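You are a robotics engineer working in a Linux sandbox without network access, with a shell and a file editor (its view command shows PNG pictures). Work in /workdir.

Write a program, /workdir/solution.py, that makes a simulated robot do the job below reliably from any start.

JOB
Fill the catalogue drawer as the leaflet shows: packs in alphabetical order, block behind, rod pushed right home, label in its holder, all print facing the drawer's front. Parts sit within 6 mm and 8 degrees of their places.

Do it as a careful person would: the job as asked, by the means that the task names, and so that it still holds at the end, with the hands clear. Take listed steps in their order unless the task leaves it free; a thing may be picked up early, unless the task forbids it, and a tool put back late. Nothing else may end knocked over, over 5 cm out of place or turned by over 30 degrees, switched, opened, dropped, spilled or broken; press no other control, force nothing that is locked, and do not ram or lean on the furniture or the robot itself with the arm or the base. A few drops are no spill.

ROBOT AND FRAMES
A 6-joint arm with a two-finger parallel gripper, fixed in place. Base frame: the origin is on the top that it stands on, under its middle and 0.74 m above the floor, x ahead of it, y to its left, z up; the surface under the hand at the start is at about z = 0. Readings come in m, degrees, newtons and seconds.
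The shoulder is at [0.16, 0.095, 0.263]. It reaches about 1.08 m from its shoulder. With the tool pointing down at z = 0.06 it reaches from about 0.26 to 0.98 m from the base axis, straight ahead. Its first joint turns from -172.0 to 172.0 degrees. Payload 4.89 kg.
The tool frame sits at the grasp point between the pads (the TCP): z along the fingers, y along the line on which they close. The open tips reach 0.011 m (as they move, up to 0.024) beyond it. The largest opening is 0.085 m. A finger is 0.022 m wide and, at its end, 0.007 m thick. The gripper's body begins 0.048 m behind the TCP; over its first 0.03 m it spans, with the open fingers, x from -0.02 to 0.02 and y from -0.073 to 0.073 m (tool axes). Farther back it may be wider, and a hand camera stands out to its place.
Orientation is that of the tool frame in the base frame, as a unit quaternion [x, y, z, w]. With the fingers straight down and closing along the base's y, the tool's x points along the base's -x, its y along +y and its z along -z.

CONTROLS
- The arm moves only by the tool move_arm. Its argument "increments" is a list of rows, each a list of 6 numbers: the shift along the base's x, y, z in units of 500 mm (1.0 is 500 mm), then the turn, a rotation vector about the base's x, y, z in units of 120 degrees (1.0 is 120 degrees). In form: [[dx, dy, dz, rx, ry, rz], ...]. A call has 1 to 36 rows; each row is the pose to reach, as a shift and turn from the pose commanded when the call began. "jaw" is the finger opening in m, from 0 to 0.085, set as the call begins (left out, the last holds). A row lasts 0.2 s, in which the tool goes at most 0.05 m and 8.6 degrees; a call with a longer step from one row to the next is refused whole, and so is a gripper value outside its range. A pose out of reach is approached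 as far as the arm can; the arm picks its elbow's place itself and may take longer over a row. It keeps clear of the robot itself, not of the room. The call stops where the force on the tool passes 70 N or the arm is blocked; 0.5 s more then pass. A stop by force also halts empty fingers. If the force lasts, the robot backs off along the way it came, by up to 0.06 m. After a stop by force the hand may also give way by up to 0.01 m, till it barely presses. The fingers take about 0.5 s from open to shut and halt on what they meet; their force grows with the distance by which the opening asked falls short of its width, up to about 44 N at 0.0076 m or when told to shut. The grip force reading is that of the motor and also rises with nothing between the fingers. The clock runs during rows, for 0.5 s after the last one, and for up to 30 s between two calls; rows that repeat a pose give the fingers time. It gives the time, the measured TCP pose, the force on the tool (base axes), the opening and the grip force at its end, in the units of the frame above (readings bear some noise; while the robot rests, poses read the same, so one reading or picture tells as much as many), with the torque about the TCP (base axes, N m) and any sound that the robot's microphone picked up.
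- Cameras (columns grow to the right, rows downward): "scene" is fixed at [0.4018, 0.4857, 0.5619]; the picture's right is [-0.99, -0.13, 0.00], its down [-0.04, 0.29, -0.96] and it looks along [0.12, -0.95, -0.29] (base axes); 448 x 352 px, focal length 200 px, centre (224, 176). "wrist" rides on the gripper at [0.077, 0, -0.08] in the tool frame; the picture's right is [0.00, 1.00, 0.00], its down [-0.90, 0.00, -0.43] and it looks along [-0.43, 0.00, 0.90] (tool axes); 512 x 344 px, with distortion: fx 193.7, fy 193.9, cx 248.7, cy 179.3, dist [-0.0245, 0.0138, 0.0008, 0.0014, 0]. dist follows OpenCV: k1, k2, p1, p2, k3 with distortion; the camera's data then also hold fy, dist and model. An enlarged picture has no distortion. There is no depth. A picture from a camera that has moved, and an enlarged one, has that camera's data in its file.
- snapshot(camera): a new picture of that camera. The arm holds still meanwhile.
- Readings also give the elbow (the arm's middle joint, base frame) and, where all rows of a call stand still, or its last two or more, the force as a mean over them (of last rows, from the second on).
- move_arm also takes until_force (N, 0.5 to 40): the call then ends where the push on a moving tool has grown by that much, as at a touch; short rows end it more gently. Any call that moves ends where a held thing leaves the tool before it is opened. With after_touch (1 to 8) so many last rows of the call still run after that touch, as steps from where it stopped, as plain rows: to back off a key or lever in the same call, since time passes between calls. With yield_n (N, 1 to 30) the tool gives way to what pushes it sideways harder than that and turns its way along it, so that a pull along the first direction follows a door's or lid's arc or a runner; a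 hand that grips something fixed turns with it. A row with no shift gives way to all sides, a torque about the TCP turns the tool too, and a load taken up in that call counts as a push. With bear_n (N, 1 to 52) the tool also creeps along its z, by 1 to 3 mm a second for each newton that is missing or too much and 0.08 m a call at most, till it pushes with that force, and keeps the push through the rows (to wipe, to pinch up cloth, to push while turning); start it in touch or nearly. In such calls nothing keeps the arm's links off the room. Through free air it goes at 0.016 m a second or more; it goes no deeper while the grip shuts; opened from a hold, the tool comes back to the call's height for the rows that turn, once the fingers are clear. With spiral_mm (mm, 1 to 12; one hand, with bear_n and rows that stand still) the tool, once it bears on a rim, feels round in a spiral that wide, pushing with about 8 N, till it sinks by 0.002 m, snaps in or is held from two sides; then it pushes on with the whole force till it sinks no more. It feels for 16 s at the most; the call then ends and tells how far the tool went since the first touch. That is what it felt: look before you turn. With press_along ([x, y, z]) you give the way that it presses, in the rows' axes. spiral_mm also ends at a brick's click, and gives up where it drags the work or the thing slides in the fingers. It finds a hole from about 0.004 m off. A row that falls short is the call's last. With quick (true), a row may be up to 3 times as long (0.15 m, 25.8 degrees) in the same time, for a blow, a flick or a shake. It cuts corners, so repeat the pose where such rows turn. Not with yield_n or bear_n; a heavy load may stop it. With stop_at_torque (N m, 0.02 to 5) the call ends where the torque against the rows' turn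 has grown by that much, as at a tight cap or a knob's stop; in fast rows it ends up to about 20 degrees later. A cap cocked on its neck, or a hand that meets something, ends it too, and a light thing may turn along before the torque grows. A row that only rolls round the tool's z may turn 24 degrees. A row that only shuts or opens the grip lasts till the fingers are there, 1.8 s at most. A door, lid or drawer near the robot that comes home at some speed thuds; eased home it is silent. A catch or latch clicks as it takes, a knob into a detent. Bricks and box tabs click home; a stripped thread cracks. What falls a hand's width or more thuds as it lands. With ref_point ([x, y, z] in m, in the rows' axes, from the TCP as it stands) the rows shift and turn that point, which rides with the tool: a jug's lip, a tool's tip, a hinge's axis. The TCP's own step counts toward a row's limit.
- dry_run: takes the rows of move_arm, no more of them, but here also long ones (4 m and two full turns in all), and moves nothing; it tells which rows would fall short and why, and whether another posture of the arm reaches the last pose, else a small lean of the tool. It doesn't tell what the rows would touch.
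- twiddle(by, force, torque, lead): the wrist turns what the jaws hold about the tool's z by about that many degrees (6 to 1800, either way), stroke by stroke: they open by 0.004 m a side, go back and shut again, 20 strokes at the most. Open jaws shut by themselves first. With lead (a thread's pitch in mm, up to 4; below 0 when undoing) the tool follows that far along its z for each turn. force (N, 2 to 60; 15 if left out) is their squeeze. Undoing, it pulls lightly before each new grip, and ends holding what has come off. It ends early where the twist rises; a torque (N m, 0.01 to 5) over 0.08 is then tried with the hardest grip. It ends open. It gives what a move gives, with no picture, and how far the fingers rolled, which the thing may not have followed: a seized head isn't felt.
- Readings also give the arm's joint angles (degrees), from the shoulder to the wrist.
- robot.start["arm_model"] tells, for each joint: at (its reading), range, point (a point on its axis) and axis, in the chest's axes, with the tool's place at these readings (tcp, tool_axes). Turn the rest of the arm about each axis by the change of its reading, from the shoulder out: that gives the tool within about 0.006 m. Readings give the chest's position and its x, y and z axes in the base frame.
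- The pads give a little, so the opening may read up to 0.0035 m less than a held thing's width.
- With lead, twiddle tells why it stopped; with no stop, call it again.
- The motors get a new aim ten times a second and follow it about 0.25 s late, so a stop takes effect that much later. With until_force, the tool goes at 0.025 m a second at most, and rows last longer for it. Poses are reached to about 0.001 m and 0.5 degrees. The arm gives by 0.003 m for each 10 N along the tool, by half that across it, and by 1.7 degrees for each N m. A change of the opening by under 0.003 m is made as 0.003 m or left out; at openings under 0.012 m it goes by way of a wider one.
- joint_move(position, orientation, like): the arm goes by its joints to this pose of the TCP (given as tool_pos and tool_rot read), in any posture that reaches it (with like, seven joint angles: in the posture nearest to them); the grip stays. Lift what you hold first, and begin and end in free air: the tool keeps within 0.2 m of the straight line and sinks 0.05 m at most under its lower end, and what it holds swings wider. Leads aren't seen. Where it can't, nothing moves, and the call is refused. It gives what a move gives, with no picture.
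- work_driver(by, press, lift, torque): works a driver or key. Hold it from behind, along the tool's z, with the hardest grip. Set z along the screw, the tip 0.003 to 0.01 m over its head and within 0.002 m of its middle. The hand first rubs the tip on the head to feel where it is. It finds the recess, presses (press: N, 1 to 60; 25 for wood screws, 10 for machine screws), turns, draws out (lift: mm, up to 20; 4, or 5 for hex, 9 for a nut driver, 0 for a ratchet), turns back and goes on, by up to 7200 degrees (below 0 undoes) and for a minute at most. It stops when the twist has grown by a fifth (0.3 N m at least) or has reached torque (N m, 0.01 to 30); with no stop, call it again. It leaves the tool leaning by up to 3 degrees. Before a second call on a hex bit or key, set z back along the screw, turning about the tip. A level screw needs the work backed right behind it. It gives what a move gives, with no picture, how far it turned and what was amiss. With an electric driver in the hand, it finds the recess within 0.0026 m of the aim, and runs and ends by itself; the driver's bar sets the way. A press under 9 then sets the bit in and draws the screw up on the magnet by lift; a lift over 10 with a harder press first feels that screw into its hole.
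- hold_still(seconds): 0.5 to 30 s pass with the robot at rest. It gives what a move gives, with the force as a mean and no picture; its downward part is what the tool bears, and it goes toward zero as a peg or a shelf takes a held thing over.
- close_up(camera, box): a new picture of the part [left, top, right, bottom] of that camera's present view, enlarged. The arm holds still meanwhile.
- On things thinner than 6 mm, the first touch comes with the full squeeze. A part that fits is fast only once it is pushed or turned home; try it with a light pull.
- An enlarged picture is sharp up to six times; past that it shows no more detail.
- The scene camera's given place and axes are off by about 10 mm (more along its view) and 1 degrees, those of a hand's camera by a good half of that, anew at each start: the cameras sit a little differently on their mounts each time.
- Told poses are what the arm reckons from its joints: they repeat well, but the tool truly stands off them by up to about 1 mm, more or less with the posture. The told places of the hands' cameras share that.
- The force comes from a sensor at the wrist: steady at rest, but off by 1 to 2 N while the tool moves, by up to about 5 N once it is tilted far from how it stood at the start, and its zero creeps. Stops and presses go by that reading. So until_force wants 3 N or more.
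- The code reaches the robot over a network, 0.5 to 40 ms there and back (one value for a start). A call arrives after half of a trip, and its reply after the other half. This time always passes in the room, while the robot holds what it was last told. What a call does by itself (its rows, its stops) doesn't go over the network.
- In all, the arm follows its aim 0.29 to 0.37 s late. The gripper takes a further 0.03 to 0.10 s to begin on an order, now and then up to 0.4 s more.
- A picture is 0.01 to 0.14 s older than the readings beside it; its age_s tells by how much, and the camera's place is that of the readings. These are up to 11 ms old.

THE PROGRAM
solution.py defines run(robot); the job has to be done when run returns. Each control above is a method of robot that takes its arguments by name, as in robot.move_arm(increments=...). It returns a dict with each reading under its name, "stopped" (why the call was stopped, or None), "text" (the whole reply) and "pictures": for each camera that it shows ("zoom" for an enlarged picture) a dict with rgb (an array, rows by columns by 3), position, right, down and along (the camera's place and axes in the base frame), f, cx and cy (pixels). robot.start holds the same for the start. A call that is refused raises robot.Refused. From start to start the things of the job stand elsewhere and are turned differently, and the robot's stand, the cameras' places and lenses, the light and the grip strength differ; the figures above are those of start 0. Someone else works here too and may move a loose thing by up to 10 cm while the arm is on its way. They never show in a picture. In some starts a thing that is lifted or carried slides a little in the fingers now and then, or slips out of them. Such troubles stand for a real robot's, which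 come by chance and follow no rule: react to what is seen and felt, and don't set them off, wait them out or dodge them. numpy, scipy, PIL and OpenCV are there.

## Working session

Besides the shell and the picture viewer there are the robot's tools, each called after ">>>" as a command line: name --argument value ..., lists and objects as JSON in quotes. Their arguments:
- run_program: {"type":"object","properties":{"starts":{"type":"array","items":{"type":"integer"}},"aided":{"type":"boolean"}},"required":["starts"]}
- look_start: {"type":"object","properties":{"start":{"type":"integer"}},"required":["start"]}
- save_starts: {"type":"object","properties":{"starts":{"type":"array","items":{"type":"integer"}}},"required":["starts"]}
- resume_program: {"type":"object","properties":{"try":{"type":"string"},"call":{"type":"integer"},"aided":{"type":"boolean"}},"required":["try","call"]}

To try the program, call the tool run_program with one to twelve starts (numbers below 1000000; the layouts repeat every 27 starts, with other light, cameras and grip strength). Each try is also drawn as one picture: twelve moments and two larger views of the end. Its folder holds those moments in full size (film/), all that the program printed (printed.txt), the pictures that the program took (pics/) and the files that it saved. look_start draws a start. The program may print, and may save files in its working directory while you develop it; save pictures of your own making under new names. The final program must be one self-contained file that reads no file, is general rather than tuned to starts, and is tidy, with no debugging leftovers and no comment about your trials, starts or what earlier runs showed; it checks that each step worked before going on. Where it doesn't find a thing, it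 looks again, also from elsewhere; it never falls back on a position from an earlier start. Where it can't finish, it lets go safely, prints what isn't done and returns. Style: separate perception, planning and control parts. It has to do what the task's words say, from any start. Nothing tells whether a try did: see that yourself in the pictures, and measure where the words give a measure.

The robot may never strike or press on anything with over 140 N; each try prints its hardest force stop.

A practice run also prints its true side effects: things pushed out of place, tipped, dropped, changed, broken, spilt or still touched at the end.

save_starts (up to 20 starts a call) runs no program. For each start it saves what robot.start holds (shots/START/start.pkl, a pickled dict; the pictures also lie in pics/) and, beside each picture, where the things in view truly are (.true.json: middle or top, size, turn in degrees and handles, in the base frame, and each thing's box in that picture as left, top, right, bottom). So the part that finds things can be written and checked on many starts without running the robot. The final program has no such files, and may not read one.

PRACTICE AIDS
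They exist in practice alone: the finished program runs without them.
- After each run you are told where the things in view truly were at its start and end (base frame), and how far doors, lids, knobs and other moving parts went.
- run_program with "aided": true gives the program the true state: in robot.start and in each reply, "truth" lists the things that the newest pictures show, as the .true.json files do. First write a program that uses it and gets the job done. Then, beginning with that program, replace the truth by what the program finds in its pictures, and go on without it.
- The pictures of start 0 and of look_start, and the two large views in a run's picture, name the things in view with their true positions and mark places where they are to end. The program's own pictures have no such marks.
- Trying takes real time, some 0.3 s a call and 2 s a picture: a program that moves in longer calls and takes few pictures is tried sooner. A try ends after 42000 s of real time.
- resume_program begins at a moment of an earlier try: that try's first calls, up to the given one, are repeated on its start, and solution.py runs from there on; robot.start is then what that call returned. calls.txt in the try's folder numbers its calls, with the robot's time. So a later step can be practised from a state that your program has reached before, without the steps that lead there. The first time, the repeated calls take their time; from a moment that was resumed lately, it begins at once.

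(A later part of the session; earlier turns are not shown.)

```bash
cd /workdir && head -c 29000 src/d_plan.py
```

```text
# ============================================================================
# Planning
# ============================================================================

CRUISE = 0.115  # height at which the hand and its load pass over everything loose
OPEN = 0.085


class Kinematics:
    """Closed-form kinematics of the arm, elbow up; sizes are taken from its model."""

    def __init__(self, start):
        model = start["arm_model"]
        point = np.array(model["point"]) + start["chest position"]
        tcp = np.array(model["tcp"]) + start["chest position"]
        side = np.array(model["axis"][1])
        in_plane = np.eye(3) - np.outer(side, side)
        self.shoulder = point[0]
        self.upper = np.linalg.norm(in_plane @ (point[3] - point[1]))
        self.fore = np.linalg.norm(in_plane @ (point[4] - point[3]))
        self.offset = side @ (point[5] - point[0])
        self.wrist = abs((tcp - point[5]) @ model["axis"][5])
        self.hand = abs((tcp - point[5]) @ model["axis"][6])
        limits = np.delete(np.array(model["range"]), 2, axis=0)
        self.low = np.maximum(limits[:, 0] + 2.0, [-180, -180, 14, -180, 20, -180])
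        self.high = np.minimum(limits[:, 1] - 2.0, [120, 180, 180, 280, 160, 180])

    def joints(self, pose, strict=True):
        """Joint angles that give this tool pose; if there are none, None (strict) or the nearest."""
        centre = pose[:3, 3] - self.hand * pose[:3, 2] - self.shoulder
        radius = max(np.hypot(centre[0], centre[1]), self.offset)
        swing = bearing(centre) - np.degrees(np.arcsin(self.offset / radius))
        m = (turn("z", -swing) @ pose @ DOWN)[:3, :3]
        pitch = np.arctan2(m[0, 2], m[2, 2])
        out = np.sqrt(radius ** 2 - self.offset ** 2) - self.wrist * np.cos(pitch)
        high = centre[2] + self.wrist * np.sin(pitch)
        cosine = (out ** 2 + high ** 2 - self.upper ** 2 - self.fore ** 2) / (2 * self.upper * self.fore)
        if strict and (cosine >= 1 or radius < self.offset + 0.04):
            return None
        cosine = np.clip(cosine, -1, 1)
        elbow = np.arccos(cosine)
        lift = np.arctan2(out, high) - np.arctan2(self.fore * np.sin(elbow), self.upper + self.fore * cosine)
        angles = np.degrees([0, lift, elbow, lift + elbow - pitch, np.pi / 2 + np.arcsin(np.clip(m[1, 2], -1, 1)),
                             -np.arctan2(m[1, 0], m[1, 1])])
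        angles[0] = swing
        return angles if not strict or np.all((angles >= self.low) & (angles <= self.high)) else None

    def chain(self, angles):
        """The tool pose, and the places of the elbow and the three wrist joints."""
        swing, lift, elbow, bend, tilt, roll = angles
        at_elbow = frame(position=self.shoulder) @ turn("z", swing) @ turn("y", lift) @ shift(z=self.upper)
        first = at_elbow @ turn("y", elbow) @ shift(z=self.fore) @ turn("y", -bend)
        second = first @ shift(y=self.offset)
        third = second @ shift(x=self.wrist)
        tool = third @ turn("x", 90 - tilt) @ turn("z", -roll) @ DOWN @ shift(z=self.hand)
        return tool, np.array([link[:3, 3] for link in (at_elbow, first, second, third)])

    def pose(self, angles):
        return self.chain(angles)[0]


@functools.lru_cache(64)
def hand_balls(gap):
    """Balls (x, y, z, radius) in the tool frame that outline the gripper and its camera."""
    half, tip = gap / 2 / MM, tip_reach(gap) / MM
    finger = [(11, out, up) for out in (0, 7) for up in (0, 9, 18, 28)]
    finger += [(7, 14.5, up) for up in (8, 18, 30)] + [(19.5, 3, 38), (19.5, 18, 40), (19.5, 33, 48), (19.5, 10, 55)]
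    balls = [(x, side * (half + out), tip - up, 0) for wide, out, up in finger
             for x in (-wide, 0, wide) for side in (-1, 1)]
    balls += [(0, y, -68, 23) for y in (-52, -26, 0, 26, 52)] + [(0, y, -95, 25) for y in (-48, 48)]
    balls += [(-39, 0, -94, 23), (-39, 0, -122, 23), (83, 0, -93, 20), (85, 0, -110, 20), (55, 0, -118, 22)]
    return np.array(balls + [(0, 0, z, 46) for z in (-115, -150, -190)]) * MM


def lowest(pose, balls):
    return (apply(pose, balls[:, :3])[:, 2] - balls[:, 3]).min()


class Room:
    """The free space for the arm, at one finger opening and perhaps with a thing in the hand."""

    def __init__(self, world, kinematics, gap, held=None, in_hand=None, ignore=()):
        self.kinematics, self.balls = kinematics, hand_balls(gap)
        self.fingers = len(self.balls)
        if held is not None:
            load = np.c_[apply(in_hand, held.shape.points), np.abs(held.shape.radii)]
            self.balls = np.vstack([self.balls, load[::1 + len(load) // 110]])
        self.distances = Boxes(world.solids(held, *ignore) + world.bounds()).distances

    def lowest(self, pose):
        return lowest(pose, self.balls)

    def clearance(self, pose):
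        """The least gap of hand, load and arm at this tool pose; below zero if it cannot be taken."""
        angles = self.kinematics.joints(pose)
        if angles is None:
            return -1.0
        elbow, first, second, third = self.kinematics.chain(angles)[1]
        links = np.vstack([np.linspace(elbow, first, 7), second, third])
        hand, radii = apply(pose, self.balls[:, :3]), self.balls[:, 3]
        upper_arm = np.linspace(self.kinematics.shoulder, elbow, 8) + second - first
        to_self = np.linalg.norm(hand[:, None] - upper_arm, axis=2).min(1) - radii - 0.08
        to_arm = self.distances(np.vstack([np.linspace(upper_arm[-1], elbow, 4, endpoint=False), upper_arm[4:], links]))
        return min((self.distances(hand) - radii).min(), to_self.min(), to_arm[:4].min() - 0.096, to_arm.min() - 0.078,
                   (hand[:, 2] - radii)[:self.fingers].min(), links[:, 2].min() - 0.09)

    def along(self, *poses):
        """The least clearance on straight lines through these poses."""
        least = min(self.clearance(pose) for pose in poses)
        for first, second in zip(poses, poses[1:]):
            for share in np.linspace(0, 1, 2 + int(apart(first, second)[0] / 0.012))[1:-1]:
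                if least < 0:
                    return least
                least = min(least, self.clearance(blend(first, second, share)))
        return least

    def way_out(self, pose, margin=MM, height=CRUISE):
        """Poses that lead from this one up to cruising height, or None."""
        if self.clearance(pose) < margin:
            return None
        rise = max(height + 0.006 - self.lowest(pose), 0.02)
        outward = unit((pose[:3, 3] - self.kinematics.shoulder) * (1, 1, 0))
        backward = -pose[:3, 2] * (1, 1, 0)
        asides = (rise * backward, 0 * outward, -0.08 * outward, 0.08 * outward)
        options = [(lead, rise * UP + aside) for lead in (0.015 * UP, -0.025 * pose[:3, 2]) for aside in asides]
        options += [(0.015 * UP, 0.025 * UP + 0.7 * aside, rise * UP + aside)
                    for aside in (0.08 * outward, 0.15 * outward, 0.15 * backward)]
        for offsets in options:
            way = [frame(position=offset) @ pose for offset in offsets]
            if self.clearance(way[-1]) > 0.008 and self.along(pose, *way) >= margin:
                return way
        return None

    def routes(self, start, goal):
        """Free ways, as lists of poses, between two poses at cruising height; the plainest first."""
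        if self.clearance(goal) < 0:
            return
        ends = [self.kinematics.joints(start, strict=False), self.kinematics.joints(goal)]
        slack = [(pose, min(self.clearance(pose), self.lowest(pose) - CRUISE + 0.02) - 3 * MM) for pose in (start, goal)]

        def free(pose):
            margin = min(0.015, *(gap + 0.1 * apart(pose, end)[0] for end, gap in slack))
            return min(self.clearance(pose), self.lowest(pose) - CRUISE + 0.02) > margin

        def leg(first, second):
            poses = [self.kinematics.pose(angles) for angles in
                     np.linspace(first, second, 3 + int(np.abs((second - first) * (1, 1, 1, 0.5, 0.5, 0.3)).max() / 1.5))]
            return poses if all(free(pose) for pose in poses[::5] + poses) else None

        def detours():
            yield []
            for height in (0.04, 0.1, 0.2):
                yield [self.kinematics.joints(shift(z=height) @ self.kinematics.pose(np.mean(ends, axis=0)))]
                yield [self.kinematics.joints(shift(z=height) @ pose) for pose in (start, goal)]
            for lift, elbow in ((5, 88), (-8, 108), (-22, 118)):
                tucked = [np.array([np.clip(end[0], -70, 90), lift, elbow, lift + elbow, 90, end[5]]) for end in ends]
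                yield tucked
            generator = np.random.default_rng(0)
            for _ in range(150):
                yield [end + (high - end) * generator.uniform(-0.2, 1.2, 6) + generator.normal(0, 6, 6)
                       for end, high in zip(ends, tucked)]

        for vias in detours():
            if all(via is not None for via in vias):
                stops = [ends[0], *vias, ends[1]]
                legs = list(itertools.takewhile(bool, map(leg, stops, stops[1:])))
                if len(legs) == len(vias) + 1:
                    yield [pose for poses in legs for pose in poses[1:]]


class Grip:
    """A way to hold a thing: the tool's pose on it, and the width between the pads.

    The fingers come down tilted about their closing line and rolled about the thing's length.
    A thing with a foot (y, z from the seat) rocks on it into line with rolled pads as they shut.
    For a thin thing, the fingertips feel their way down to what it lies on.
    """

    def __init__(self, seat, width, depth, tilt=0, roll=0, spare=0.016, cost=0.0, foot=None, thin=False):
        edge, below = foot or (0, 0)
        sway = below * np.sin(np.radians(abs(roll)))
        level = seat @ turn("y", tilt) @ DOWN @ shift(z=depth + 0.7 * sway - tip_reach(width))
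        self.approach = about(seat @ shift(0, -np.sign(roll) * edge, -below), turn("x", roll)) @ level
        self.hold = level if foot else self.approach
        self.width, self.roll, self.thin = width, roll, thin
        self.opening = min(width + spare + 2 * sway, OPEN)
        self.cost = cost + abs(tilt) / 15 + abs(roll) / (3 if foot else 15) + (spare < 0.012)

    def in_hand(self, tool, pose):
        """How a thing sits in the tool frame once the pads, shut on it at these poses, have centred it."""
        return from_twist(to_twist(inverse(tool) @ pose @ self.approach) * (1, 0, 1, 0, 1, 0)) @ inverse(self.hold)

    def suits(self, pose):
        """Whether the fingers point well down, and the hand clears the table, when the thing has this pose."""
        tool = pose @ self.approach
        return tool[2, 2] < -0.48 and lowest(tool, hand_balls(self.opening)) > MM


def sides(x, z, headings=(0, 180)):
    """Seats for a grip at a point of a thing, with the camera on either side."""
    return [shift(x, 0, z) @ turn("z", heading) for heading in headings]


def pack_grips():
    """From above; the shallow ones reach into a narrow gap."""
    return [Grip(seat, PACK_THICKNESS, (depth - abs(tilt) / 10) * MM, tilt, roll, spare, 12 - depth, (0.012, PACK_HEIGHT))
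            for seat in sides(0, PACK_HEIGHT) for tilt in (0, 10, -10, 20, -20, 30, -30)
            for roll in (0, 6, -6, 12, -12, 18, -18) for depth, spare in ((12, 0.018), (12, 0.008), (7, 0.005))]


def block_grips():
    return [Grip(seat, width, 15 * MM, tilt, roll, cost=cost, foot=(0.012, BLOCK_HEIGHT))
            for headings, width, cost, rolls in (((0, 180), 18 * MM, 0, (0, 8, -8)), ((90, 270), 32 * MM, 1, [0]))
            for seat in sides(0, BLOCK_HEIGHT, headings) for tilt in (0, 12, -12, 24, -24) for roll in rolls]


def follower_grips():
    """Deep on the block's handle, to move it along the drawer."""
    return [Grip(seat, 18 * MM, (18 - abs(tilt) / 5) * MM, tilt, spare=0.012)
            for seat in sides(0, BLOCK_HEIGHT) for tilt in (0, 12, -12, 24, -24)]


def label_grips():
    """By its faces; where the hand has no room for that, by its ends."""
    tilts = (0, 10, -10, 20, -20, 30, -30)
    return [Grip(seat, 2 * MM, (10 - abs(tilt) / 10) * MM, tilt, roll, foot=(0, LABEL_HEIGHT))
            for seat in sides(0, LABEL_HEIGHT) for tilt in tilts for roll in (0, 4, -4, 8, -8)
            ] + [Grip(seat, LABEL_WIDTH, (10 - abs(tilt) / 10) * MM, tilt, spare=0.012, cost=7)
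                 for seat in sides(0, LABEL_HEIGHT, (90, 270)) for tilt in (*tilts, 42, -42)]


def rod_grips():
    """For threading: near the middle, with the camera over the point."""
    return [Grip(*sides(x, 0, [180]), 5 * MM, 3.3 * MM + deeper - abs(tilt) * 0.2 * MM, tilt, roll, cost=-200 * deeper)
            for x, tilt in ((0, 0), (-0.008, 10)) for roll in range(-48, 49, 12) for deeper in (0, 4 * MM)]


def knob_grips():
    """As far past the knob's axis as the table allows. The hand may lean back, so that the camera clears the drawer."""
    return [Grip(*sides(-0.09, 0, [heading]), 16 * MM, depth * MM, tilt, cost=-depth / 4) for heading, tilt, depth in
            ((180, 15, 2), (180, 25, 2), (0, 0, 5), (0, 0, 2), (0, -10, 3.5), (0, -10, 2), (0, -20, 2))]


def drawer_grips():
    """On the front's top, beside the label and across from the first tab."""
    return [Grip(shift(y=INNER_FRONT / 2) @ seat, INNER_FRONT, (11 - abs(tilt) / 5) * MM, tilt, spare=0.012)
            for seat in sides(0.05, FRONT_HEIGHT) for tilt in (0, 15, -15)]


def edge_grips(width, slants):
    """For a lying label: across this width of it, with the fingers' lowest corners down on the table."""
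    return [Grip(shift(z=LABEL_HEIGHT / 2) @ turn("x", face) @ seat @ shift(x=-4 * MM * np.sign(tilt)), width,
                 (0.6 - 11 * np.sin(np.radians(abs(tilt)))) / np.cos(np.radians(tilt)) * MM, tilt, thin=True)
            for face in (90, -90) for seat in sides(0, 0, (90, 270) if width == LABEL_WIDTH else (0, 180))
            for tilt in slants]


def lying_label_grips():
    """Those at a slant from its printed side and top, which can stand it up in its holder."""
    return [grip for grip in edge_grips(LABEL_WIDTH, (35, -35, 44, -44, 52, -52)) if grip.hold[1, 2] > 0 > grip.hold[2, 2]]


def shifting_grips(world, thing):
    """Grips for carrying a thing that lies awkwardly. One at a slant can also turn it by a quarter."""
    slants = (0, 20, -20, 35, -35, 45, -45, 58, -58)
    if thing is world.label:
        return edge_grips(LABEL_WIDTH, (*slants[1:], 52, -52)) + edge_grips(LABEL_HEIGHT, slants[1:5]) + [
            Grip(half @ seat, 2 * MM, 8 * MM, tilt) for half in (np.eye(4), half_turns(LABEL_HEIGHT)[0])
            for seat in sides(0, LABEL_HEIGHT) for tilt in slants[:3]]
    if thing is world.rod:
        return [Grip(seat, 5 * MM, depth * MM - 11 * MM * np.tan(np.radians(abs(tilt))), tilt, roll, spare,
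                     cost=(20 + 2 * abs(tilt)) * abs(x + 0.03) + 25 / depth ** 2)
                for x in (-0.06, -0.03, 0, 0.03, 0.045) for seat in sides(x, 0) for depth in (1.8, 3, 5, 7) for tilt in slants
                for rolls, spare in (((0, 24, -24, 38, -38), 0.016), ((10, -10), 0.007)) for roll in rolls
                ] + [Grip(seat, 16 * MM, 4 * MM, tilt) for seat in sides(-0.088, 0) for tilt in slants[:3]]
    (_, (half, _, height)), tab = thing.shape.solids[:2]
    grips, middle = [], shift(z=height / 2)
    for angle, aside, seat in itertools.product(range(0, 360, 15), (0, -0.03, 0.03), sides(0, 0)):
        ray = turn("y", angle) @ shift(x=aside)
        inside = (np.abs(apply(ray, np.outer(np.arange(75) * MM, UP))) < (half, 1, height / 2)).all(1)
        if inside.sum() > 20:
            reach = np.flatnonzero(inside)[-1] * MM
            grips += [Grip(middle @ ray @ shift(z=reach) @ seat, PACK_THICKNESS, depth, 0, roll, spare, 20 * abs(aside))
                      for depth, spare, roll in ((0.02, 0.016, 0), (0.01, 0.006, 0), (0.009, 0.016, 18), (0.009, 0.016, -18))]
    for x, face, seat, tilt in itertools.product((0, -0.02, 0.02, -0.04, 0.04), (90, -90), sides(0, 0), slants):
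        grip = Grip(shift(x) @ middle @ turn("x", face) @ seat, height, MM, tilt, cost=20 * abs(x))
        hangs_down = apply(inverse(grip.hold), thing.shape.corners)[:, 2].min() > -0.04
        if hangs_down and abs(grip.hold[0, 3] - tab[:, 0].mean()) > 0.031:
            grips.append(grip)
    if thing is world.block:
        grips += [Grip(seat, width, MM, tilt, cost=-abs(tilt) / 15 + abs(abs(tilt) - 45) / 30)
                  for headings, width in (((0, 180), 18 * MM), ((90, 270), 32 * MM))
                  for seat in sides(0, 0.08, headings) for tilt in (*slants, 75, -75, 90, -90, 110, -110)]
    return grips


def stages(world, thing):
    """Ways to set a thing down, the handiest first. The label is turned face up by letting it topple."""
    if thing is world.label:
        toppling = shift(z=2 * MM) @ turn("x", -14)
        return (FACE_UP,), (toppling, toppling @ half_turns(LABEL_HEIGHT)[1]), (FACE_DOWN,)
    if thing is world.rod:
        return (tuple(shift(z=drop * MM) @ thing.stances[-1] for drop in (0, 3, 6)),)
    return thing.stances, ON_END, FLAT


def slot(rank):
    """Where the pack of this rank, or after them the block, stands in the drawer."""
    return shift(0, INNER_FRONT + (12.8 + 24.8 * rank) * MM, FLOOR)


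def rod_at(inserted, droop=0):
    """The rod in the drawer's frame, with this length of it past the front's face; its knob may hang down."""
    hole = shift(0, INNER_FRONT / 2, HOLE_HEIGHT) @ turn("x", droop)
    return hole @ shift(y=inserted - ROD_HALF - INNER_FRONT / 2) @ turn("z", 90)


ROD_STARTED, ROD_THREADED, ROD_HOME = 47 * MM, 152 * MM, 2 * ROD_HALF - KNOB_LENGTH
DROOP = 3.5  # of a rod that is only started in its hole
LABEL_PLACE = shift(0, HOLDER_MIDDLE, HOLDER_SEAT)
LABEL_OVERRUN = 7 * MM  # how far past its place the label may go in feeling for the holder's side


def pack_course(rank):
    """A pack goes in leaning back on its heel, which leaves room for the finger before it."""
    leaning, room = slot(rank) @ about(shift(y=PACK_THICKNESS / 2), turn("x", -12)), (24 if rank < 4 else 13) * MM
    return [shift(0, back, up) @ leaning for back, up in ((room + 0.003, CRUISE), (room, 0.003), (0, 0.003), (0, 0.001))]


def block_course():
    """The block comes down over the back wall, which is lower than the packs, and then moves up to them."""
    return [shift(0, back, up) @ slot(5) for back, up in
            ((0.014, CRUISE), (0.014, 0.06), (0.0008, 0.057), (0.0008, 0.003), (0, 0.003), (0, 0.001))]


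def rod_course():
    """The rod is first held over the drawer, from where the camera sees both."""
    return [shift(z=up) @ rod_at(inserted) for inserted, up in
            ((0.1, CRUISE + 0.02), (-0.035, CRUISE), (-0.035, 0), (-0.005, 0), (ROD_STARTED, 0))]


def knob_course():
    return [rod_at(ROD_STARTED - 8 * MM, DROOP), rod_at(ROD_STARTED), rod_at(ROD_THREADED)]


def label_course():
    """The label is first stood on the front's top, which shows where its lower edge is. Then it dips one
    corner into the holder, runs along to the holder's side, turns level about that corner and goes down."""
    dipped = LABEL_PLACE @ about(shift(x=LABEL_WIDTH / 2), turn("y", 11))
    return [*(shift(0, INNER_FRONT / 2, FRONT_HEIGHT + up) for up in (0.028, -0.005)),
            *(shift(x * MM, y * MM, up * MM) @ dipped for x, y, up in
              ((-9, -2.5, 42), (-9, -2.5, 25.5), (-9, 1.3, 25.5), (LABEL_OVERRUN / MM, 1.3, 25.5))),
            *(shift(0, -0.4 * MM, up * MM) @ LABEL_PLACE for up in (25.5, 12.5))]


def press_courses():
    """Tool poses that press the label down with the shut fingertips."""
    return [[shift(0, -0.006, HOLDER_SEAT + LABEL_HEIGHT + up) @ turn("z", heading) @ DOWN @ shift(z=-tip_reach(0))
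             for up in (0.035, 0.0005)] for heading in (0, 180, 90, 270)]


def push_courses():
    """Tool poses that push the knob with the shut fingertips' edge; the hand leans back to pass under the pull."""
    edges = [turn("x", 25) @ shift(y=-11 * MM) @ turn("z", heading) @ DOWN @ shift(z=-tip_reach(0)) for heading in (-90, 90)]
    return [[shift(0, inserted - 2 * ROD_HALF, HOLE_HEIGHT - 0.5 * MM) @ edge
             for inserted in (ROD_THREADED - 0.012, ROD_HOME + 4 * MM)] for edge in edges]


def trials(across, other, weight):
    """Pairs of offsets (given in mm) at which to feel for an opening, the likeliest first."""
    return np.array(sorted(itertools.product(across, other), key=lambda pair: np.hypot(weight * pair[0], pair[1]))) * MM


class Planner:
    """Chooses views, grips and places that the arm can take."""

    def __init__(self, world, kinematics):
        self.world, self.kinematics = world, kinematics
        self.failed_grasps = []

    def room(self, gap, held=None, in_hand=None, ignore=()):
        return Room(self.world, self.kinematics, gap, held, in_hand, ignore)

    def travel(self, start, goal):
        """A measure of how far the joints turn."""
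        first, second = self.kinematics.joints(start, strict=False), self.kinematics.joints(goal)
        return np.inf if second is None else np.abs(second - first) @ (1, 1, 1, 1, 1, 0.5) / 200

    def lookouts(self, heading):
        """High poses from which the camera overlooks the table in this direction."""
        return [shift(*self.kinematics.shoulder[:2]) @ turn("z", heading) @ shift(out, 0, 0.46)
                @ turn("y", -9) @ turn("z", -90) @ DOWN @ turn("y", 8) for out in (0.46, 0.4, 0.34)]

    def views(self, room, start, mount, target, screens, wanted=UP, distance=0.27, heading=None):
        """Tool poses from which the camera sees the target, those nearest to the wanted side first."""
        options = []
        ways = [unit(wanted), UP] + [(turn("z", round_) @ turn("y", lean))[:3, 2]
                                     for lean in (15, 30, 45) for round_ in range(0, 360, 30)]
        for way, extra in itertools.product(ways, (0, 0.06, 0.14)):
            eye = target + way * (distance + extra)
            screened = hidden(target[None], eye, screens)[0]
            tipped = from_twist(np.r_[eye, unit(np.cross(UP, way)) * np.arccos(min(way[2], 1))])
            for spin in range(0, 360, 30):
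                pose = tipped @ turn("z", spin) @ DOWN @ turn("y", 8) @ frame(position=-mount[:3, 3])
                cost = 6 * np.linalg.norm(way - ways[0]) + 10 * extra + 20 * screened
                cost += self.travel(start, pose) + (0 if heading is None else abs(wrap(spin - heading)) / 30)
                options.append((cost, pose))
        return (pose for _, pose in sorted(options, key=lambda option: option[0])
                if room.lowest(pose) > CRUISE and room.clearance(pose) > 0.02)

    @contextlib.contextmanager
    def trying(self, tool):
        """A grasp at this tool pose counts as failed unless the block runs to its end."""
        self.failed_grasps.append(tool)
        yield
        self.failed_grasps.pop()

    def failures(self, tool):
        return sum(np.all(np.less(apart(tool, failed), (0.015, 20))) for failed in self.failed_grasps)

    def pick(self, thing, pose, grip):
        """The ways (empty, loaded) out from this grip on the thing at this pose, or None."""
        tool = pose @ grip.approach
        if self.kinematics.joints(tool) is None or self.failures(tool) > 1:
            return None
        now, thing.pose = thing.pose, pose
        room, thing.pose = self.room(grip.opening), now
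        empty = room.way_out(tool, height=max(CRUISE, apply(pose, thing.shape.corners)[:, 2].max() + 0.02))
        if empty is None:
            return None
        raised = shift(z=0.012) @ tool
        loaded = self.room(grip.width, thing, inverse(grip.hold)).way_out(raised, -2 * MM)
        return loaded and (empty, [raised, *loaded])

    def can_skim(self, room, start, goal):
        """Whether the hand can go straight from one low pose to the other without tipping its load."""
        level = np.abs(start[2, :3] - goal[2, :3]).max() < 0.05
        return level and self.travel(start, goal) < 0.8 and room.along(start, goal) > 2 * MM

    def delivers(self, thing, grip, course, leeway=0):
        """Whether the thing, held so, can follow its course in the drawer's frame."""
        world = self.world
        poses = [world.drawer.pose @ step @ grip.hold for step in course]
        room = self.room(grip.width, thing, inverse(grip.hold), world.with_(world.drawer))
        return (room.along(*poses) > 4 * MM - leeway and
                self.room(grip.width, ignore=[thing]).clearance(poses[-1]) > -2 * MM - leeway)

    def choose_grip(self, start, thing, pose, grips, serves):
        """The handiest grip that can be taken at this pose and that serves the purpose, or None."""
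        for grip in sorted(grips, key=lambda grip: grip.cost + self.travel(start, pose @ grip.approach)):
            if self.pick(thing, pose, grip) and serves(grip):
                return grip
        return None

    def push(self, thing, courses):
        """Tool poses for the first of these courses that the shut fingers can take, from cruising height on, or None."""
        room = self.room(0, ignore=[thing])
        for course in courses:
            poses = [self.world.drawer.pose @ step for step in course]
            way = room.along(*poses) > -2 * MM and room.way_out(poses[0])
            if way:
                return way[::-1] + poses
        return None

    def can_deliver(self, thing, grips, course):
        return any(self.delivers(thing, grip, course) for grip in plainest(grips, 12) if not grip.roll)

    def detour(self, thing, serving):
        """Grips and a spot that bring the thing a step nearer to being taken with a serving grip, or None."""
        grips, onward = shifting_grips(self.world, thing), serving
        takeable = functools.cache(lambda grip: self.pick(thing, thing.pose, grip))

        def steepest(choice, *poses):
            steep = [grip for grip in choice if all(grip.suits(pose) for pose in poses)]
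            return sorted(steep, key=lambda grip: grip.cost + 8 * max((pose @ grip.hold)[2, 2] for pose in poses))

        for stances in stages(self.world, thing):
            for stance in stances:
                usable = list(itertools.islice(filter(takeable, steepest(grips, thing.pose, stance)), 6))
                next_grips = steepest(onward, stance)[:6]
                for spot in itertools.islice(self.spots(thing, [stance], 0.035), 2500 if usable else 0):
                    fitting = [grip for grip in usable if self.pick(thing, spot, grip)]
                    if fitting and any(self.pick(thing, spot, grip) for grip in next_grips):
                        return fitting, spot
            onward = [grip for grip in grips if any((pose @ grip.hold)[2, 2] < -0.7 for pose in thing.stances + stances)]
        return None

    def helpful_shift(self, thing):
        """The shift over the table that best brings a thing that is hemmed in or far off into the open."""
        room, outline = self.room(0, ignore=[thing]), apply(shift(z=4 * MM) @ thing.pose, thing.shape.points[::3])
        grips = [grip for grip in shifting_grips(self.world, thing) if grip.suits(thing.pose)]

        def awkwardness(offset):
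            gaps = np.array([room.distances(outline + offset * share) for share in np.linspace(0.1, 1, 10)])
            remoteness = max(np.linalg.norm(thing.middle + offset - self.world.drawer.middle), 0.25)
            return np.exp(-gaps[-1] / 0.02).mean() + 100 * np.mean(gaps < -MM) + remoteness

        def choice(offset):
            fitting = (grip for grip in grips if self.pick(thing, frame(position=offset) @ thing.pose, grip))
            return len(list(itertools.islice(fitting, 8))) / 8

        shifts = itertools.product(range(0, 360, 5), (0.012, 0.024, 0.04, 0.06))
        if thing is self.world.rod:  # sideways it would only roll
            shifts = itertools.product(bearing(thing.pose[:3, 0]) + np.array([0, 180]), (0.04, 0.07, 0.1, 0.14))
        offsets = sorted((turn("z", heading)[:3, 0] * length for heading, length in shifts), key=awkwardness)
        return min(offsets[:8], key=lambda offset: awkwardness(offset) - choice(offset))

    def drag(self, thing):
        """The shut fingers' way down onto a thing, and the shift to draw it by; or None."""
        room, offset = self.room(0, ignore=[thing]), self.helpful_shift(thing)
        spots = apply(thing.pose, thing.shape.spots[[material != "no brass" for material in thing.shape.materials]])
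        spots = sorted(spots, key=lambda spot: 0.2 * np.linalg.norm(spot - thing.middle) - spot[2])
        for lean, spot in itertools.product((0, 15, 30, 45), spots if thing is self.world.rod else spots[:12]):
            for side, heading in itertools.product(range(0, 360 if lean else 90, 30), range(0, 360, 90)):
                tool = turn("z", side) @ turn("y", lean) @ turn("z", heading) @ DOWN
                tips = apply(tool, hand_balls(0)[:, :3])
                tool = shift(*spot - tips[tips[
```

```bash
cd /workdir && tail -c +29001 src/d_plan.py; cat src/e_control.py
```

```text
:, 2] < tips[:, 2].min() + MM].mean(0)) @ tool
                drawn = frame(position=offset) @ tool
                way = room.along(tool, drawn) > 0 and room.way_out(drawn, 0) and room.way_out(tool, 0)
                if way:
                    return [*way[::-1], shift(z=-5 * MM) @ tool], offset
        return None

    def can_thread(self):
        rod = self.world.rod
        return (self.can_deliver(rod, knob_grips(), knob_course()) and
                self.can_deliver(rod, rod_grips(), rod_course()) and bool(self.push(rod, push_courses())))

    def slide(self, spot):
        """A grip and the drawer's poses for sliding it over the table to this spot, or None."""
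        drawer, group = self.world.drawer, self.world.with_(self.world.drawer)
        middle = frame(position=drawer.shape.middle)
        poses = [blend(drawer.pose @ middle, spot @ middle, share) @ inverse(middle) for share in np.linspace(0, 1, 16)]
        for grip in sorted(drawer_grips(), key=lambda grip: grip.cost):
            tools = [pose @ grip.hold for pose in poses]
            if self.room(grip.width, drawer, inverse(grip.hold), group).along(*tools) > 4 * MM:
                rolls = [self.kinematics.joints(tool)[5] for tool in tools]
                if np.abs(np.diff(rolls)).max() < 90:
                    return grip, poses
        return None

    def handy_spot(self, is_handy):
        """The nearest spot to which the drawer can be slid and where this test holds."""
        drawer, now = self.world.drawer, self.world.drawer.pose
        for spot in self.spots(drawer, drawer.stances, 0.05):
            self.world.put(drawer, spot)
            handy = is_handy()
            self.world.put(drawer, now)
            if handy and self.slide(spot):
                return spot
        raise Setback("there is no room to work at the drawer", drawer)

    def spots(self, thing, stances, margin):
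        """Free poses on the table for the thing, the least move first; all lie where things have been seen."""
        others = self.room(0, ignore=self.world.with_(thing) if thing is self.world.drawer else [thing])
        centred = [shift(*-apply(stance, thing.shape.middle)[:2]) @ stance for stance in stances]
        outline = thing.shape.points[::1 + len(thing.shape.points) // 120]
        middle, facing = thing.middle[:2], bearing(thing.pose[:3, 0])
        steps = itertools.product(np.arange(-12, 13) * 0.03, np.arange(-12, 13) * 0.03, range(-180, 180, 15))
        for x, y, angle in sorted(steps, key=lambda step: np.hypot(*step[:2]) + abs(step[2]) / 1000):
            place = middle + (x, y)
            for stance in centred if self.world.in_work_area(np.r_[place, 0], 0.02) else ():
                spot = shift(*place) @ turn("z", facing + angle) @ stance
                if others.distances(apply(spot, outline)).min() > margin:
                    yield spot


def plainest(grips, count=4):
    return sorted(grips, key=lambda grip: grip.cost)[:count]


# ============================================================================
# Control
# ============================================================================

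def paced(poses, speed):
    """Rows that run through the poses, in runs short enough for one call that start and end gently."""
    lengths = np.array([apart(*pair) for pair in zip(poses, poses[1:])]) / (0.2 * speed, 7.5)
    clock = np.r_[0, np.cumsum(lengths.max(1) + 1e-9)]
    runs = int(max(clock[-1] / 32, lengths[:, 1].sum() / 21)) + 1
    count = int(np.ceil(clock[-1] / runs)) + 2
    paces = np.minimum(np.minimum(np.arange(1, count + 1), np.arange(count, 0, -1)), 3)
    for run_ in range(runs):
        places = np.interp((run_ + np.cumsum(paces) / paces.sum()) * clock[-1] / runs, clock, range(len(poses)))
        yield [blend(poses[int(place)], poses[min(int(place) + 1, len(poses) - 1)], place % 1) for place in places]


class Arm:
    """Sends the robot its moves, and keeps the pose last commanded and the last readings."""

    def __init__(self, robot, planner):
        self.robot, self.planner = robot, planner
        self.held = self.grip = self.as_taken = self.in_hand = None
        self.read(robot.start)
        self.aim = self.pose

    def read(self, reply):
        self.pose = frame(Rotation.from_quat(reply["tool_rot"]).as_matrix(), reply["tool_pos"])
        self.gap, self.force = reply["finger_gap"], np.array(reply["force"])
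        if self.held:
            self.held.pose = self.pose @ self.in_hand

    def increments(self, rows):
        """The rows as the robot takes them; the rotation vector runs on past a half turn."""
        increments, last = [], np.zeros(3)
        for row in rows:
            vector = Rotation.from_matrix(row[:3, :3] @ self.aim[:3, :3].T).as_rotvec(degrees=True)
            last = min(vector, vector - 360 * unit(vector), key=lambda choice: np.linalg.norm(choice - last))
            increments.append(np.r_[(row[:3, 3] - self.aim[:3, 3]) / 0.5, last / 120].tolist())
        return increments

    def can_run(self, route):
        """Asks the robot whether it can take this route without meeting itself."""
        rows = route[::-(1 + len(route) // 30)][::-1]
        try:
            return "would fall short" not in self.robot.dry_run(increments=self.increments(rows))["text"]
        except self.robot.Refused:
            return False

    def send(self, rows, **options):
        """One call of the robot. Returns why it was stopped, or None."""
        try:
            reply = self.robot.move_arm(increments=self.increments(rows), **options)
        except self.robot.Refused as refusal:
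            raise Setback(f"a move was refused ({refusal})") from refusal
        self.read(reply)
        if "bear_n" in options or reply["stopped"] and "measured" in reply["stopped"]:
            self.aim = self.pose
        elif reply["stopped"]:
            passed = [blend(first, second, share) for first, second in zip([self.aim, *rows], rows)
                      for share in np.linspace(0, 1, 12)]
            self.aim = min(passed, key=lambda pose: apart(pose, self.pose)[0])
        else:
            self.aim = rows[-1]
        distance, angle = apart(self.aim, self.pose)
        if "jaw" not in options and (distance > 3 * MM or angle > 3):
            log('SHORT', round(distance, 4), round(angle, 1), self.planner.kinematics.joints(self.aim, False), reply['joint angles'], reply['text'][:300].replace(chr(10), '|'))  #DEV
            if np.linalg.norm(self.force) < 6:
                self.aim = self.pose
            return reply["stopped"] or "the arm fell short"
        return reply["stopped"]

    def follow(self, legs, speed, **options):
        """Runs through each leg, a list of poses, without a halt. Returns why it was stopped, or None."""
        calls, last = [[]], self.aim
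        for leg in legs:
            for rows in paced([last, *leg], speed):
                if calls[-1] and (len(calls[-1]) + len(rows) > 36 or apart(calls[-1][0], rows[-1])[1] > 60):
                    calls.append([])
                calls[-1] += rows
            last = leg[-1]
        for rows in calls:
            stopped = self.send(rows, **options)
            if self.held and self.gap < 0.45 * self.grip.width:
                lost, self.held = self.held, None
                lost.lose()
                raise Setback(f"the {lost.name} slipped out of the fingers", lost)
            if stopped:
                return stopped
        return None

    def move(self, poses, speed=0.22, **options):
        """Along straight lines from pose to pose."""
        stopped = self.follow([[pose] for pose in poses], speed, **options)
        if stopped:
            raise Setback(stopped)

    def feel(self, poses, force=5, speed=0.025):
        """Moves slowly. Returns whether something was touched on the way."""
        return bool(self.follow([[pose] for pose in poses], speed, until_force=force))

    def creep(self, pose, unloaded):
        """Goes toward a pose in small steps, reading the force at rest. Returns whether more than friction held it up."""
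        start, way = self.aim, unit((pose - self.aim)[:3, 3])
        for share in np.linspace(0, 1, 2 + int(apart(start, pose)[0] / (0.7 * MM)))[1:]:
            self.send([blend(start, pose, share)] * 2)
            load = unloaded - self.force
            log('creep', round((self.pose - start)[:3, 3] @ way * 1000, 1), round(load @ way, 1), round(np.linalg.norm(np.cross(load, way)), 1))  #DEV
            if load @ way > 1.4 + 0.55 * np.linalg.norm(np.cross(load, way)):
                return True
        return False

    def is_checked(self, offset, unloaded):
        """Tries lightly whether something keeps the hand from going this way, and comes back."""
        start = self.aim
        checked = self.creep(frame(position=offset) @ start, unloaded)
        self.move([start], 0.01)
        return checked

    def rub(self, axes, reaches):
        """Bears down lightly and slides about in a figure of eight, this far along these two axes."""
        rows = [frame(position=axes @ (np.sin([2 * angle, angle]) * reaches)) @ self.aim
                for angle in np.linspace(0, 2 * np.pi, 21)[1:]]
        self.send(rows, bear_n=3, press_along=[0, 0, -1])

    def stroke(self, offset):
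        """Bears down, goes this way and lifts off."""
        rows = [frame(position=offset * share) @ self.aim for share in np.linspace(0, 1, 20)]
        self.send(rows, bear_n=6, press_along=[0, 0, -1])
        self.feel([shift(z=0.012) @ self.aim], 15)
        self.aim = self.pose

    def set_jaw(self, opening):
        self.send([self.aim] * 3, jaw=float(np.clip(opening, 0, OPEN)))

    def room(self):
        return self.planner.room(self.gap, self.held, self.in_hand)

    def rise(self):
        """Up to cruising height."""
        room = self.room()
        lack = CRUISE - room.lowest(self.aim)
        if lack > 0.004:
            margins = min(room.clearance(self.aim), 0) - np.array([2, 6, 12]) * MM
            way = room.way_out(self.aim, margins[0])
            if way:
                self.move(way, 0.08)
            else:
                ways = filter(None, (room.way_out(self.aim, margin) for margin in margins[1:]))
                self.move(next(ways, [shift(z=lack) @ self.aim]), 0.025, until_force=15)

    def spread(self):
        """Opens empty fingers fully, clear of the table, so that they leave the view free."""
        if not self.held and self.gap < OPEN - 0.005:
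            self.rise()
            self.set_jaw(OPEN)

    def go(self, *poses):
        """To the first of these poses at cruising height to which there is a free way."""
        self.rise()
        routes = (route for pose in poses for route in itertools.islice(self.room().routes(self.aim, pose), 12))
        first = next(routes, None)
        if first is None:
            raise Setback("the arm finds no free way")
        route = next(filter(self.can_run, itertools.chain([first], routes)), first)
        stopped = self.follow([route], 0.22)
        if stopped:
            raise Setback(stopped)
        if len(route) > 6:
            self.aim = blend(self.aim, self.pose, 0.25)

    def settle(self, pose, point, backing):
        """Brings a point of the tool frame closely to its place, coming from the backing side each time."""
        aim = pose
        for _ in range(5):
            self.move([frame(position=backing) @ aim, aim], 0.02)
            miss = apply(pose, point) - apply(self.pose, point)
            miss -= unit(backing) * (miss @ unit(backing))
            if np.linalg.norm(miss) < 0.3 * MM:
                break
            aim = frame(position=0.9 * miss) @ aim


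class Scout:
    """Points the hand camera at things and keeps their poses in the world up to date."""

    def __init__(self, robot, world, planner, arm):
        self.robot, self.world, self.planner, self.arm = robot, world, planner, arm
        self.lens = Lens(robot.start["pictures"]["wrist"], arm.pose)
        self.wide = []

    def shoot(self, points=None):
        """The camera's whole view, or a close-up that holds these points."""
        if points is None:
            picture = self.robot.snapshot(camera="wrist")["pictures"]["wrist"]
        else:
            box = self.lens.window(self.arm.pose, points)
            picture = self.robot.close_up(camera="wrist", box=box)["pictures"]["zoom"]
        shot = Shot(picture, self.lens, self.arm.pose, self.arm.gap)
        self.lens.mounts.append(inverse(shot.tool) @ shot.told)
        return shot

    def look(self, thing, target, **wishes):
        """Brings the camera to a place from which it sees this point of the thing."""
        self.arm.spread()
        target = np.maximum(target, (-np.inf, -np.inf, 0.025))
        screens = [solid for solid in self.world.solids(self.arm.held, *self.world.with_(thing))
                   if not hidden(target[None], target + MM * UP, [solid])[0]]
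        views = self.planner.views(self.arm.room(), self.arm.aim, self.lens.mount, target, screens, **wishes)
        self.arm.go(*itertools.islice(views, 8))

    def face(self, thing, pose, focus=None, **wishes):
        """A close-up of the thing, thought to have this pose, from a place chosen for it."""
        if thing.shape.is_sheet:
            wishes = {"wanted": UP - 0.55 * pose[:3, 1] * (1, 1, 0), "distance": 0.25}
        self.look(thing, apply(pose, thing.shape.middle if focus is None else focus), **wishes)
        return self.shoot(apply(pose, thing.shape.corners))

    def surround(self, thing, place):
        """Close-ups from three sides of a place where the thing may lie."""
        shots = []
        for heading in (60, 180, 300):
            self.look(thing, place, wanted=(turn("z", heading) @ turn("y", 28))[:3, 2])
            shots.append(self.shoot(place + max(thing.shape.radius + 0.02, 0.07) * np.vstack([np.eye(3), -np.eye(3)])))
        return shots

    def sweep(self, offset=0):
        """Wide pictures of the whole table."""
        headings = np.arange(-78, 79 - offset, 26) + offset
        self.wide = []
        for heading in headings[::-1] if self.arm.pose[1, 3] > 0 else headings:
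            with contextlib.suppress(Setback):
                self.arm.go(*self.planner.lookouts(heading))
            self.wide.append(self.shoot())

    def survey(self):
        """Finds the larger things, and roughly the camera's place on the hand."""
        world = self.world
        larger = (world.drawer, world.leaflet, *world.packs, world.block)
        for thing in larger:
            thing.pose = None
        self.sweep()
        self.lens.learn_table(self.wide)
        calibrate_on_fingers(HandShot(self.wide))
        for thing in larger:
            thing.pose = next(iter(find(self.wide, thing, world, thing.stances)), None)
            if world.drawer.pose is None:
                raise Setback("the drawer is not to be found")
        self.locate(world.drawer)

    def calibrate(self):
        """Finds the camera's true place on the hand from four views of the drawer."""
        drawer = self.world.drawer
        heading = bearing(-self.arm.pose[:3, 0])
        shots = [self.face(drawer, drawer.pose, heading=heading + spin, distance=distance)
                 for spin, distance in ((0, 0.21), (100, 0.4), (180, 0.21), (280, 0.4))]
        fingers = self.shoot(apply(self.arm.pose, [(0, y, z) for y in (-0.062, 0.062) for z in (-0.02, 0.012)]))
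        pose = calibrate_on_thing(HandShot([fingers]), shots, drawer.shape, drawer.pose, self.world.solids(drawer))
        if pose is None:
            raise Setback("the drawer did not stay in its place while it was looked at", drawer)
        drawer.pose = pose

    def take_stock(self):
        """Looks closely at each loose thing; the small ones are found only now."""
        for thing in self.world.loose:
            if not self.is_there(thing):
                thing.pose = None
                self.seek(thing, thing.stances)
        for thing in (*self.world.packs, self.world.block):
            if thing.pose is None:
                self.hunt(thing)
        self.world.mark_table()

    def adopt(self, thing, shots, poses, enough, tolerance=0):
        """Takes the best of these poses for the thing's own, if the shots bear it out."""
        shape, solids = self.world.figure(thing)
        turns = [(np.eye(4), 0), *((half, NEAR_TIE) for half in thing.lookalikes)]
        fits = [(likeness(shots, shape, pose @ half, solids, tolerance) - doubt, pose @ half)
                for pose in poses for half, doubt in turns if self.world.is_plausible(thing, pose @ half)]
        score, pose = max(fits, key=lambda fit: fit[0], default=(0, None))
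        DEV['fits'] = fits  #DEV
        if score <= enough or is_mistaken(shots, thing, pose, solids):
            return False
        self.world.put(thing, pose)
        return True

    def accept(self, thing, shot, found, enough, tolerance=0):
        """The same for what a search of one shot has found."""
        shape, solids = self.world.figure(thing)
        found = sorted(found, key=lambda entry: not self.world.is_plausible(thing, entry[1]))
        poses = [refine([shot], shape, pose, pivot, [0.003, 0.003, 0.0008 * shape.radius, 0.0005, 0.0005, 0.03], solids)
                 for _, pose, pivot in found[:3]]
        return self.adopt(thing, [shot], poses, enough, tolerance)

    def track(self, thing, shot=None):
        """Looks from here whether the thing is still about where it was; if so, updates its pose."""
        shot = shot or self.shoot(apply(thing.pose, thing.shape.corners))
        shape, solids = self.world.figure(thing)
        found = search([shot], shape, [(thing.pose, level_pivot(shape, thing.pose))], on_table(0.014, 8), solids)
        return self.accept(thing, shot, found, thing.enough - 0.1, 0.3 * MM * shape.is_sheet)

    def confirm(self, thing, shot=None):
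        if not self.track(thing, shot):
            raise Setback(f"the {thing.name} is not where it was", thing)

    def is_there(self, thing):
        """Goes to see whether the thing is about where it is thought to be."""
        with contextlib.suppress(Setback):
            return thing.pose is not None and self.track(thing, self.face(thing, thing.pose))
        return False

    def seek(self, thing, stances):
        """Looks closely at each place where the wide pictures may show the thing."""
        world = self.world
        shape, solids = world.figure(thing)
        likely = find(self.wide, thing, world, stances)[:4]
        if thing.holder and thing.holder.pose is not None:
            likely[:0] = [thing.holder.pose @ turn("z", side) @ thing.stances[0] for side in (0, 180)[:1 + shape.is_sheet]]
        for pose in likely:
            with contextlib.suppress(Setback):
                shot, place = self.face(thing, pose), apply(pose, thing.shape.middle)
                found = search_round([shot], shape, place, stances, solids)
                if self.accept(thing, shot, found, thing.enough - 0.03) and self.verify(thing):
                    return True
        return False

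    def verify(self, thing):
        """One view does not tell whether a loose thing lies level; more views do."""
        return not thing.slants or thing.is_in_holder or self.study(thing, thing.middle)

    def study(self, thing, place, caution=0.1):
        """Sees from three sides whether the thing rests as it was thought to, or else lies askew near this place."""
        shots, (shape, solids), thought = self.surround(thing, place), self.world.figure(thing), thing.pose
        enough = thing.enough + 0.1
        if thought is not None and self.adopt(thing, shots, fit_freely(shots, shape, [thought], solids), enough, MM):
            low, high = (np.sort(apply(pose, shape.points)[:, 2]) for pose in (thought, thing.pose))
            if (high - low).max() < 2.5 * MM and apart(thought, thing.pose)[1] < 90:
                thing.pose = thought
            return True
        thing.pose = None
        place = colour_centre(shots, thing, self.world, place)
        log('askew at', place * 1000)  #DEV
        return self.adopt(thing, shots, search_askew(shots, shape, place, thing.slants, solids), enough + caution, MM)

    def hunt(self, thing):
        """Looks for a thing that is gone: nearby, then all over the table. Returns whether it was found."""
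        world = self.world
        unlike = [other for other in world.things if other is not world.leaflet and thing.marks[0] not in other.marks]
        if thing.lost_at is not None:
            self.look(thing, thing.lost_at, distance=0.35)
        self.wide = [self.shoot()]
        for offset, count, caution in ((None, 2, 0.1), (13, 3, 0.1), (0, 3, 0)):
            if offset is not None:
                self.sweep(offset)
            if self.seek(thing, thing.stances + thing.fallen):
                return True
            for place in colour_peaks(self.wide, thing, world, 0.05, world.solids(*unlike), count * bool(thing.slants)):
                with contextlib.suppress(Setback):
                    if self.study(thing, place, caution):
                        return True
        return False

    def locate(self, thing):
        """Finds the thing anew, and those that have moved with it or that it has struck."""
        if thing.pose is not None:
            thing.lost_at = thing.middle * (1, 1, 0)
            if self.is_there(thing) and self.verify(thing):
                return
        if thing is not self.world.drawer:
            thing.pose = None
        gone = [thing]
        for other in self.world.loose_near(thing.lost_at) if thing.lost_at is not None else ():
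            if not self.is_there(other):
                other.lose()
                gone.insert(0 if other is thing.holder else len(gone), other)
        if thing not in [other for other in gone if self.hunt(other)]:
            raise Setback(f"the {thing.name} is not to be found", thing)

    def check_hand(self):
        """Measures how the held thing sits between the pads. Returns whether it was recognised there."""
        arm, thing = self.arm, self.arm.held
        points = apply(arm.as_taken, thing.shape.points)
        parts, slips, least = [points[:, 0] > -0.02], PART_SLIPS, 0
        if thing is self.world.rod:
            parts, slips, least = [side * thing.shape.points[:, 0] > 0.075 for side in (1, -1)], ROD_SLIPS, 3.5 * MM
        shots = [self.shoot(apply(arm.pose, points[part])) for part in parts]
        in_hand, score = fit_in_hand(shots, thing.shape, arm.as_taken, slips)
        DEV['hand'] = score, shots, in_hand  #DEV
        if score < 0.21:
            return False
        arm.in_hand = in_hand if np.abs(apply(in_hand, thing.shape.points) - points).max() > least else arm.as_taken
        thing.pose = arm.pose @ arm.in_hand
        return True

    def check_print(self):
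        """Sets the label's pose so that its printed side is where it is seen, or else underneath."""
        label = self.world.label
        for side in (label.pose, label.pose @ turn("z", 180)):
            shot = self.face(label, side)
            self.track(label, shot)
            poses = [label.pose @ half for half in (np.eye(4), *half_turns(LABEL_HEIGHT))]
            for pose in poses:
                if stripe_shows(shot, pose):
                    label.pose = pose
                    return
        label.pose = max(poses, key=lambda pose: pose[2, 1])
        if label.pose[2, 1] < 0.2:
            raise Setback("the label's print is not to be seen", label)

    def view_drawer(self, focus, wanted=UP):
        """Looks at this point of the drawer from the wanted side, both in the drawer's frame."""
        drawer = self.world.drawer
        self.confirm(drawer, self.face(drawer, drawer.pose, focus, wanted=drawer.pose[:3, :3] @ wanted))

    def measure(self, thing, place, spans, pivot=np.eye(4)):
        """From here: how the thing stands against its place in the drawer, or None if it is not near there."""
        expected, solids = self.world.drawer.pose @ place, self.world.solids(thing)
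        shot = self.shoot(apply(expected, thing.shape.corners))
        pose = search([shot], thing.shape, [(expected, pivot)], spans, solids, steps=8)[0][1]
        pose = refine([shot], thing.shape, pose, pivot, np.array(spans) / 3 + 1e-4, solids)
        log('measure', thing.name, round(likeness([shot], thing.shape, pose, solids), 2), tw(inverse(expected) @ pose), rel(thing.name)); draw(shot, [(thing.shape, pose)], 'in', solids)  #DEV
        if likeness([shot], thing.shape, pose, solids) < 0.2:
            return None
        thing.pose = pose
        return inverse(expected) @ pose
```

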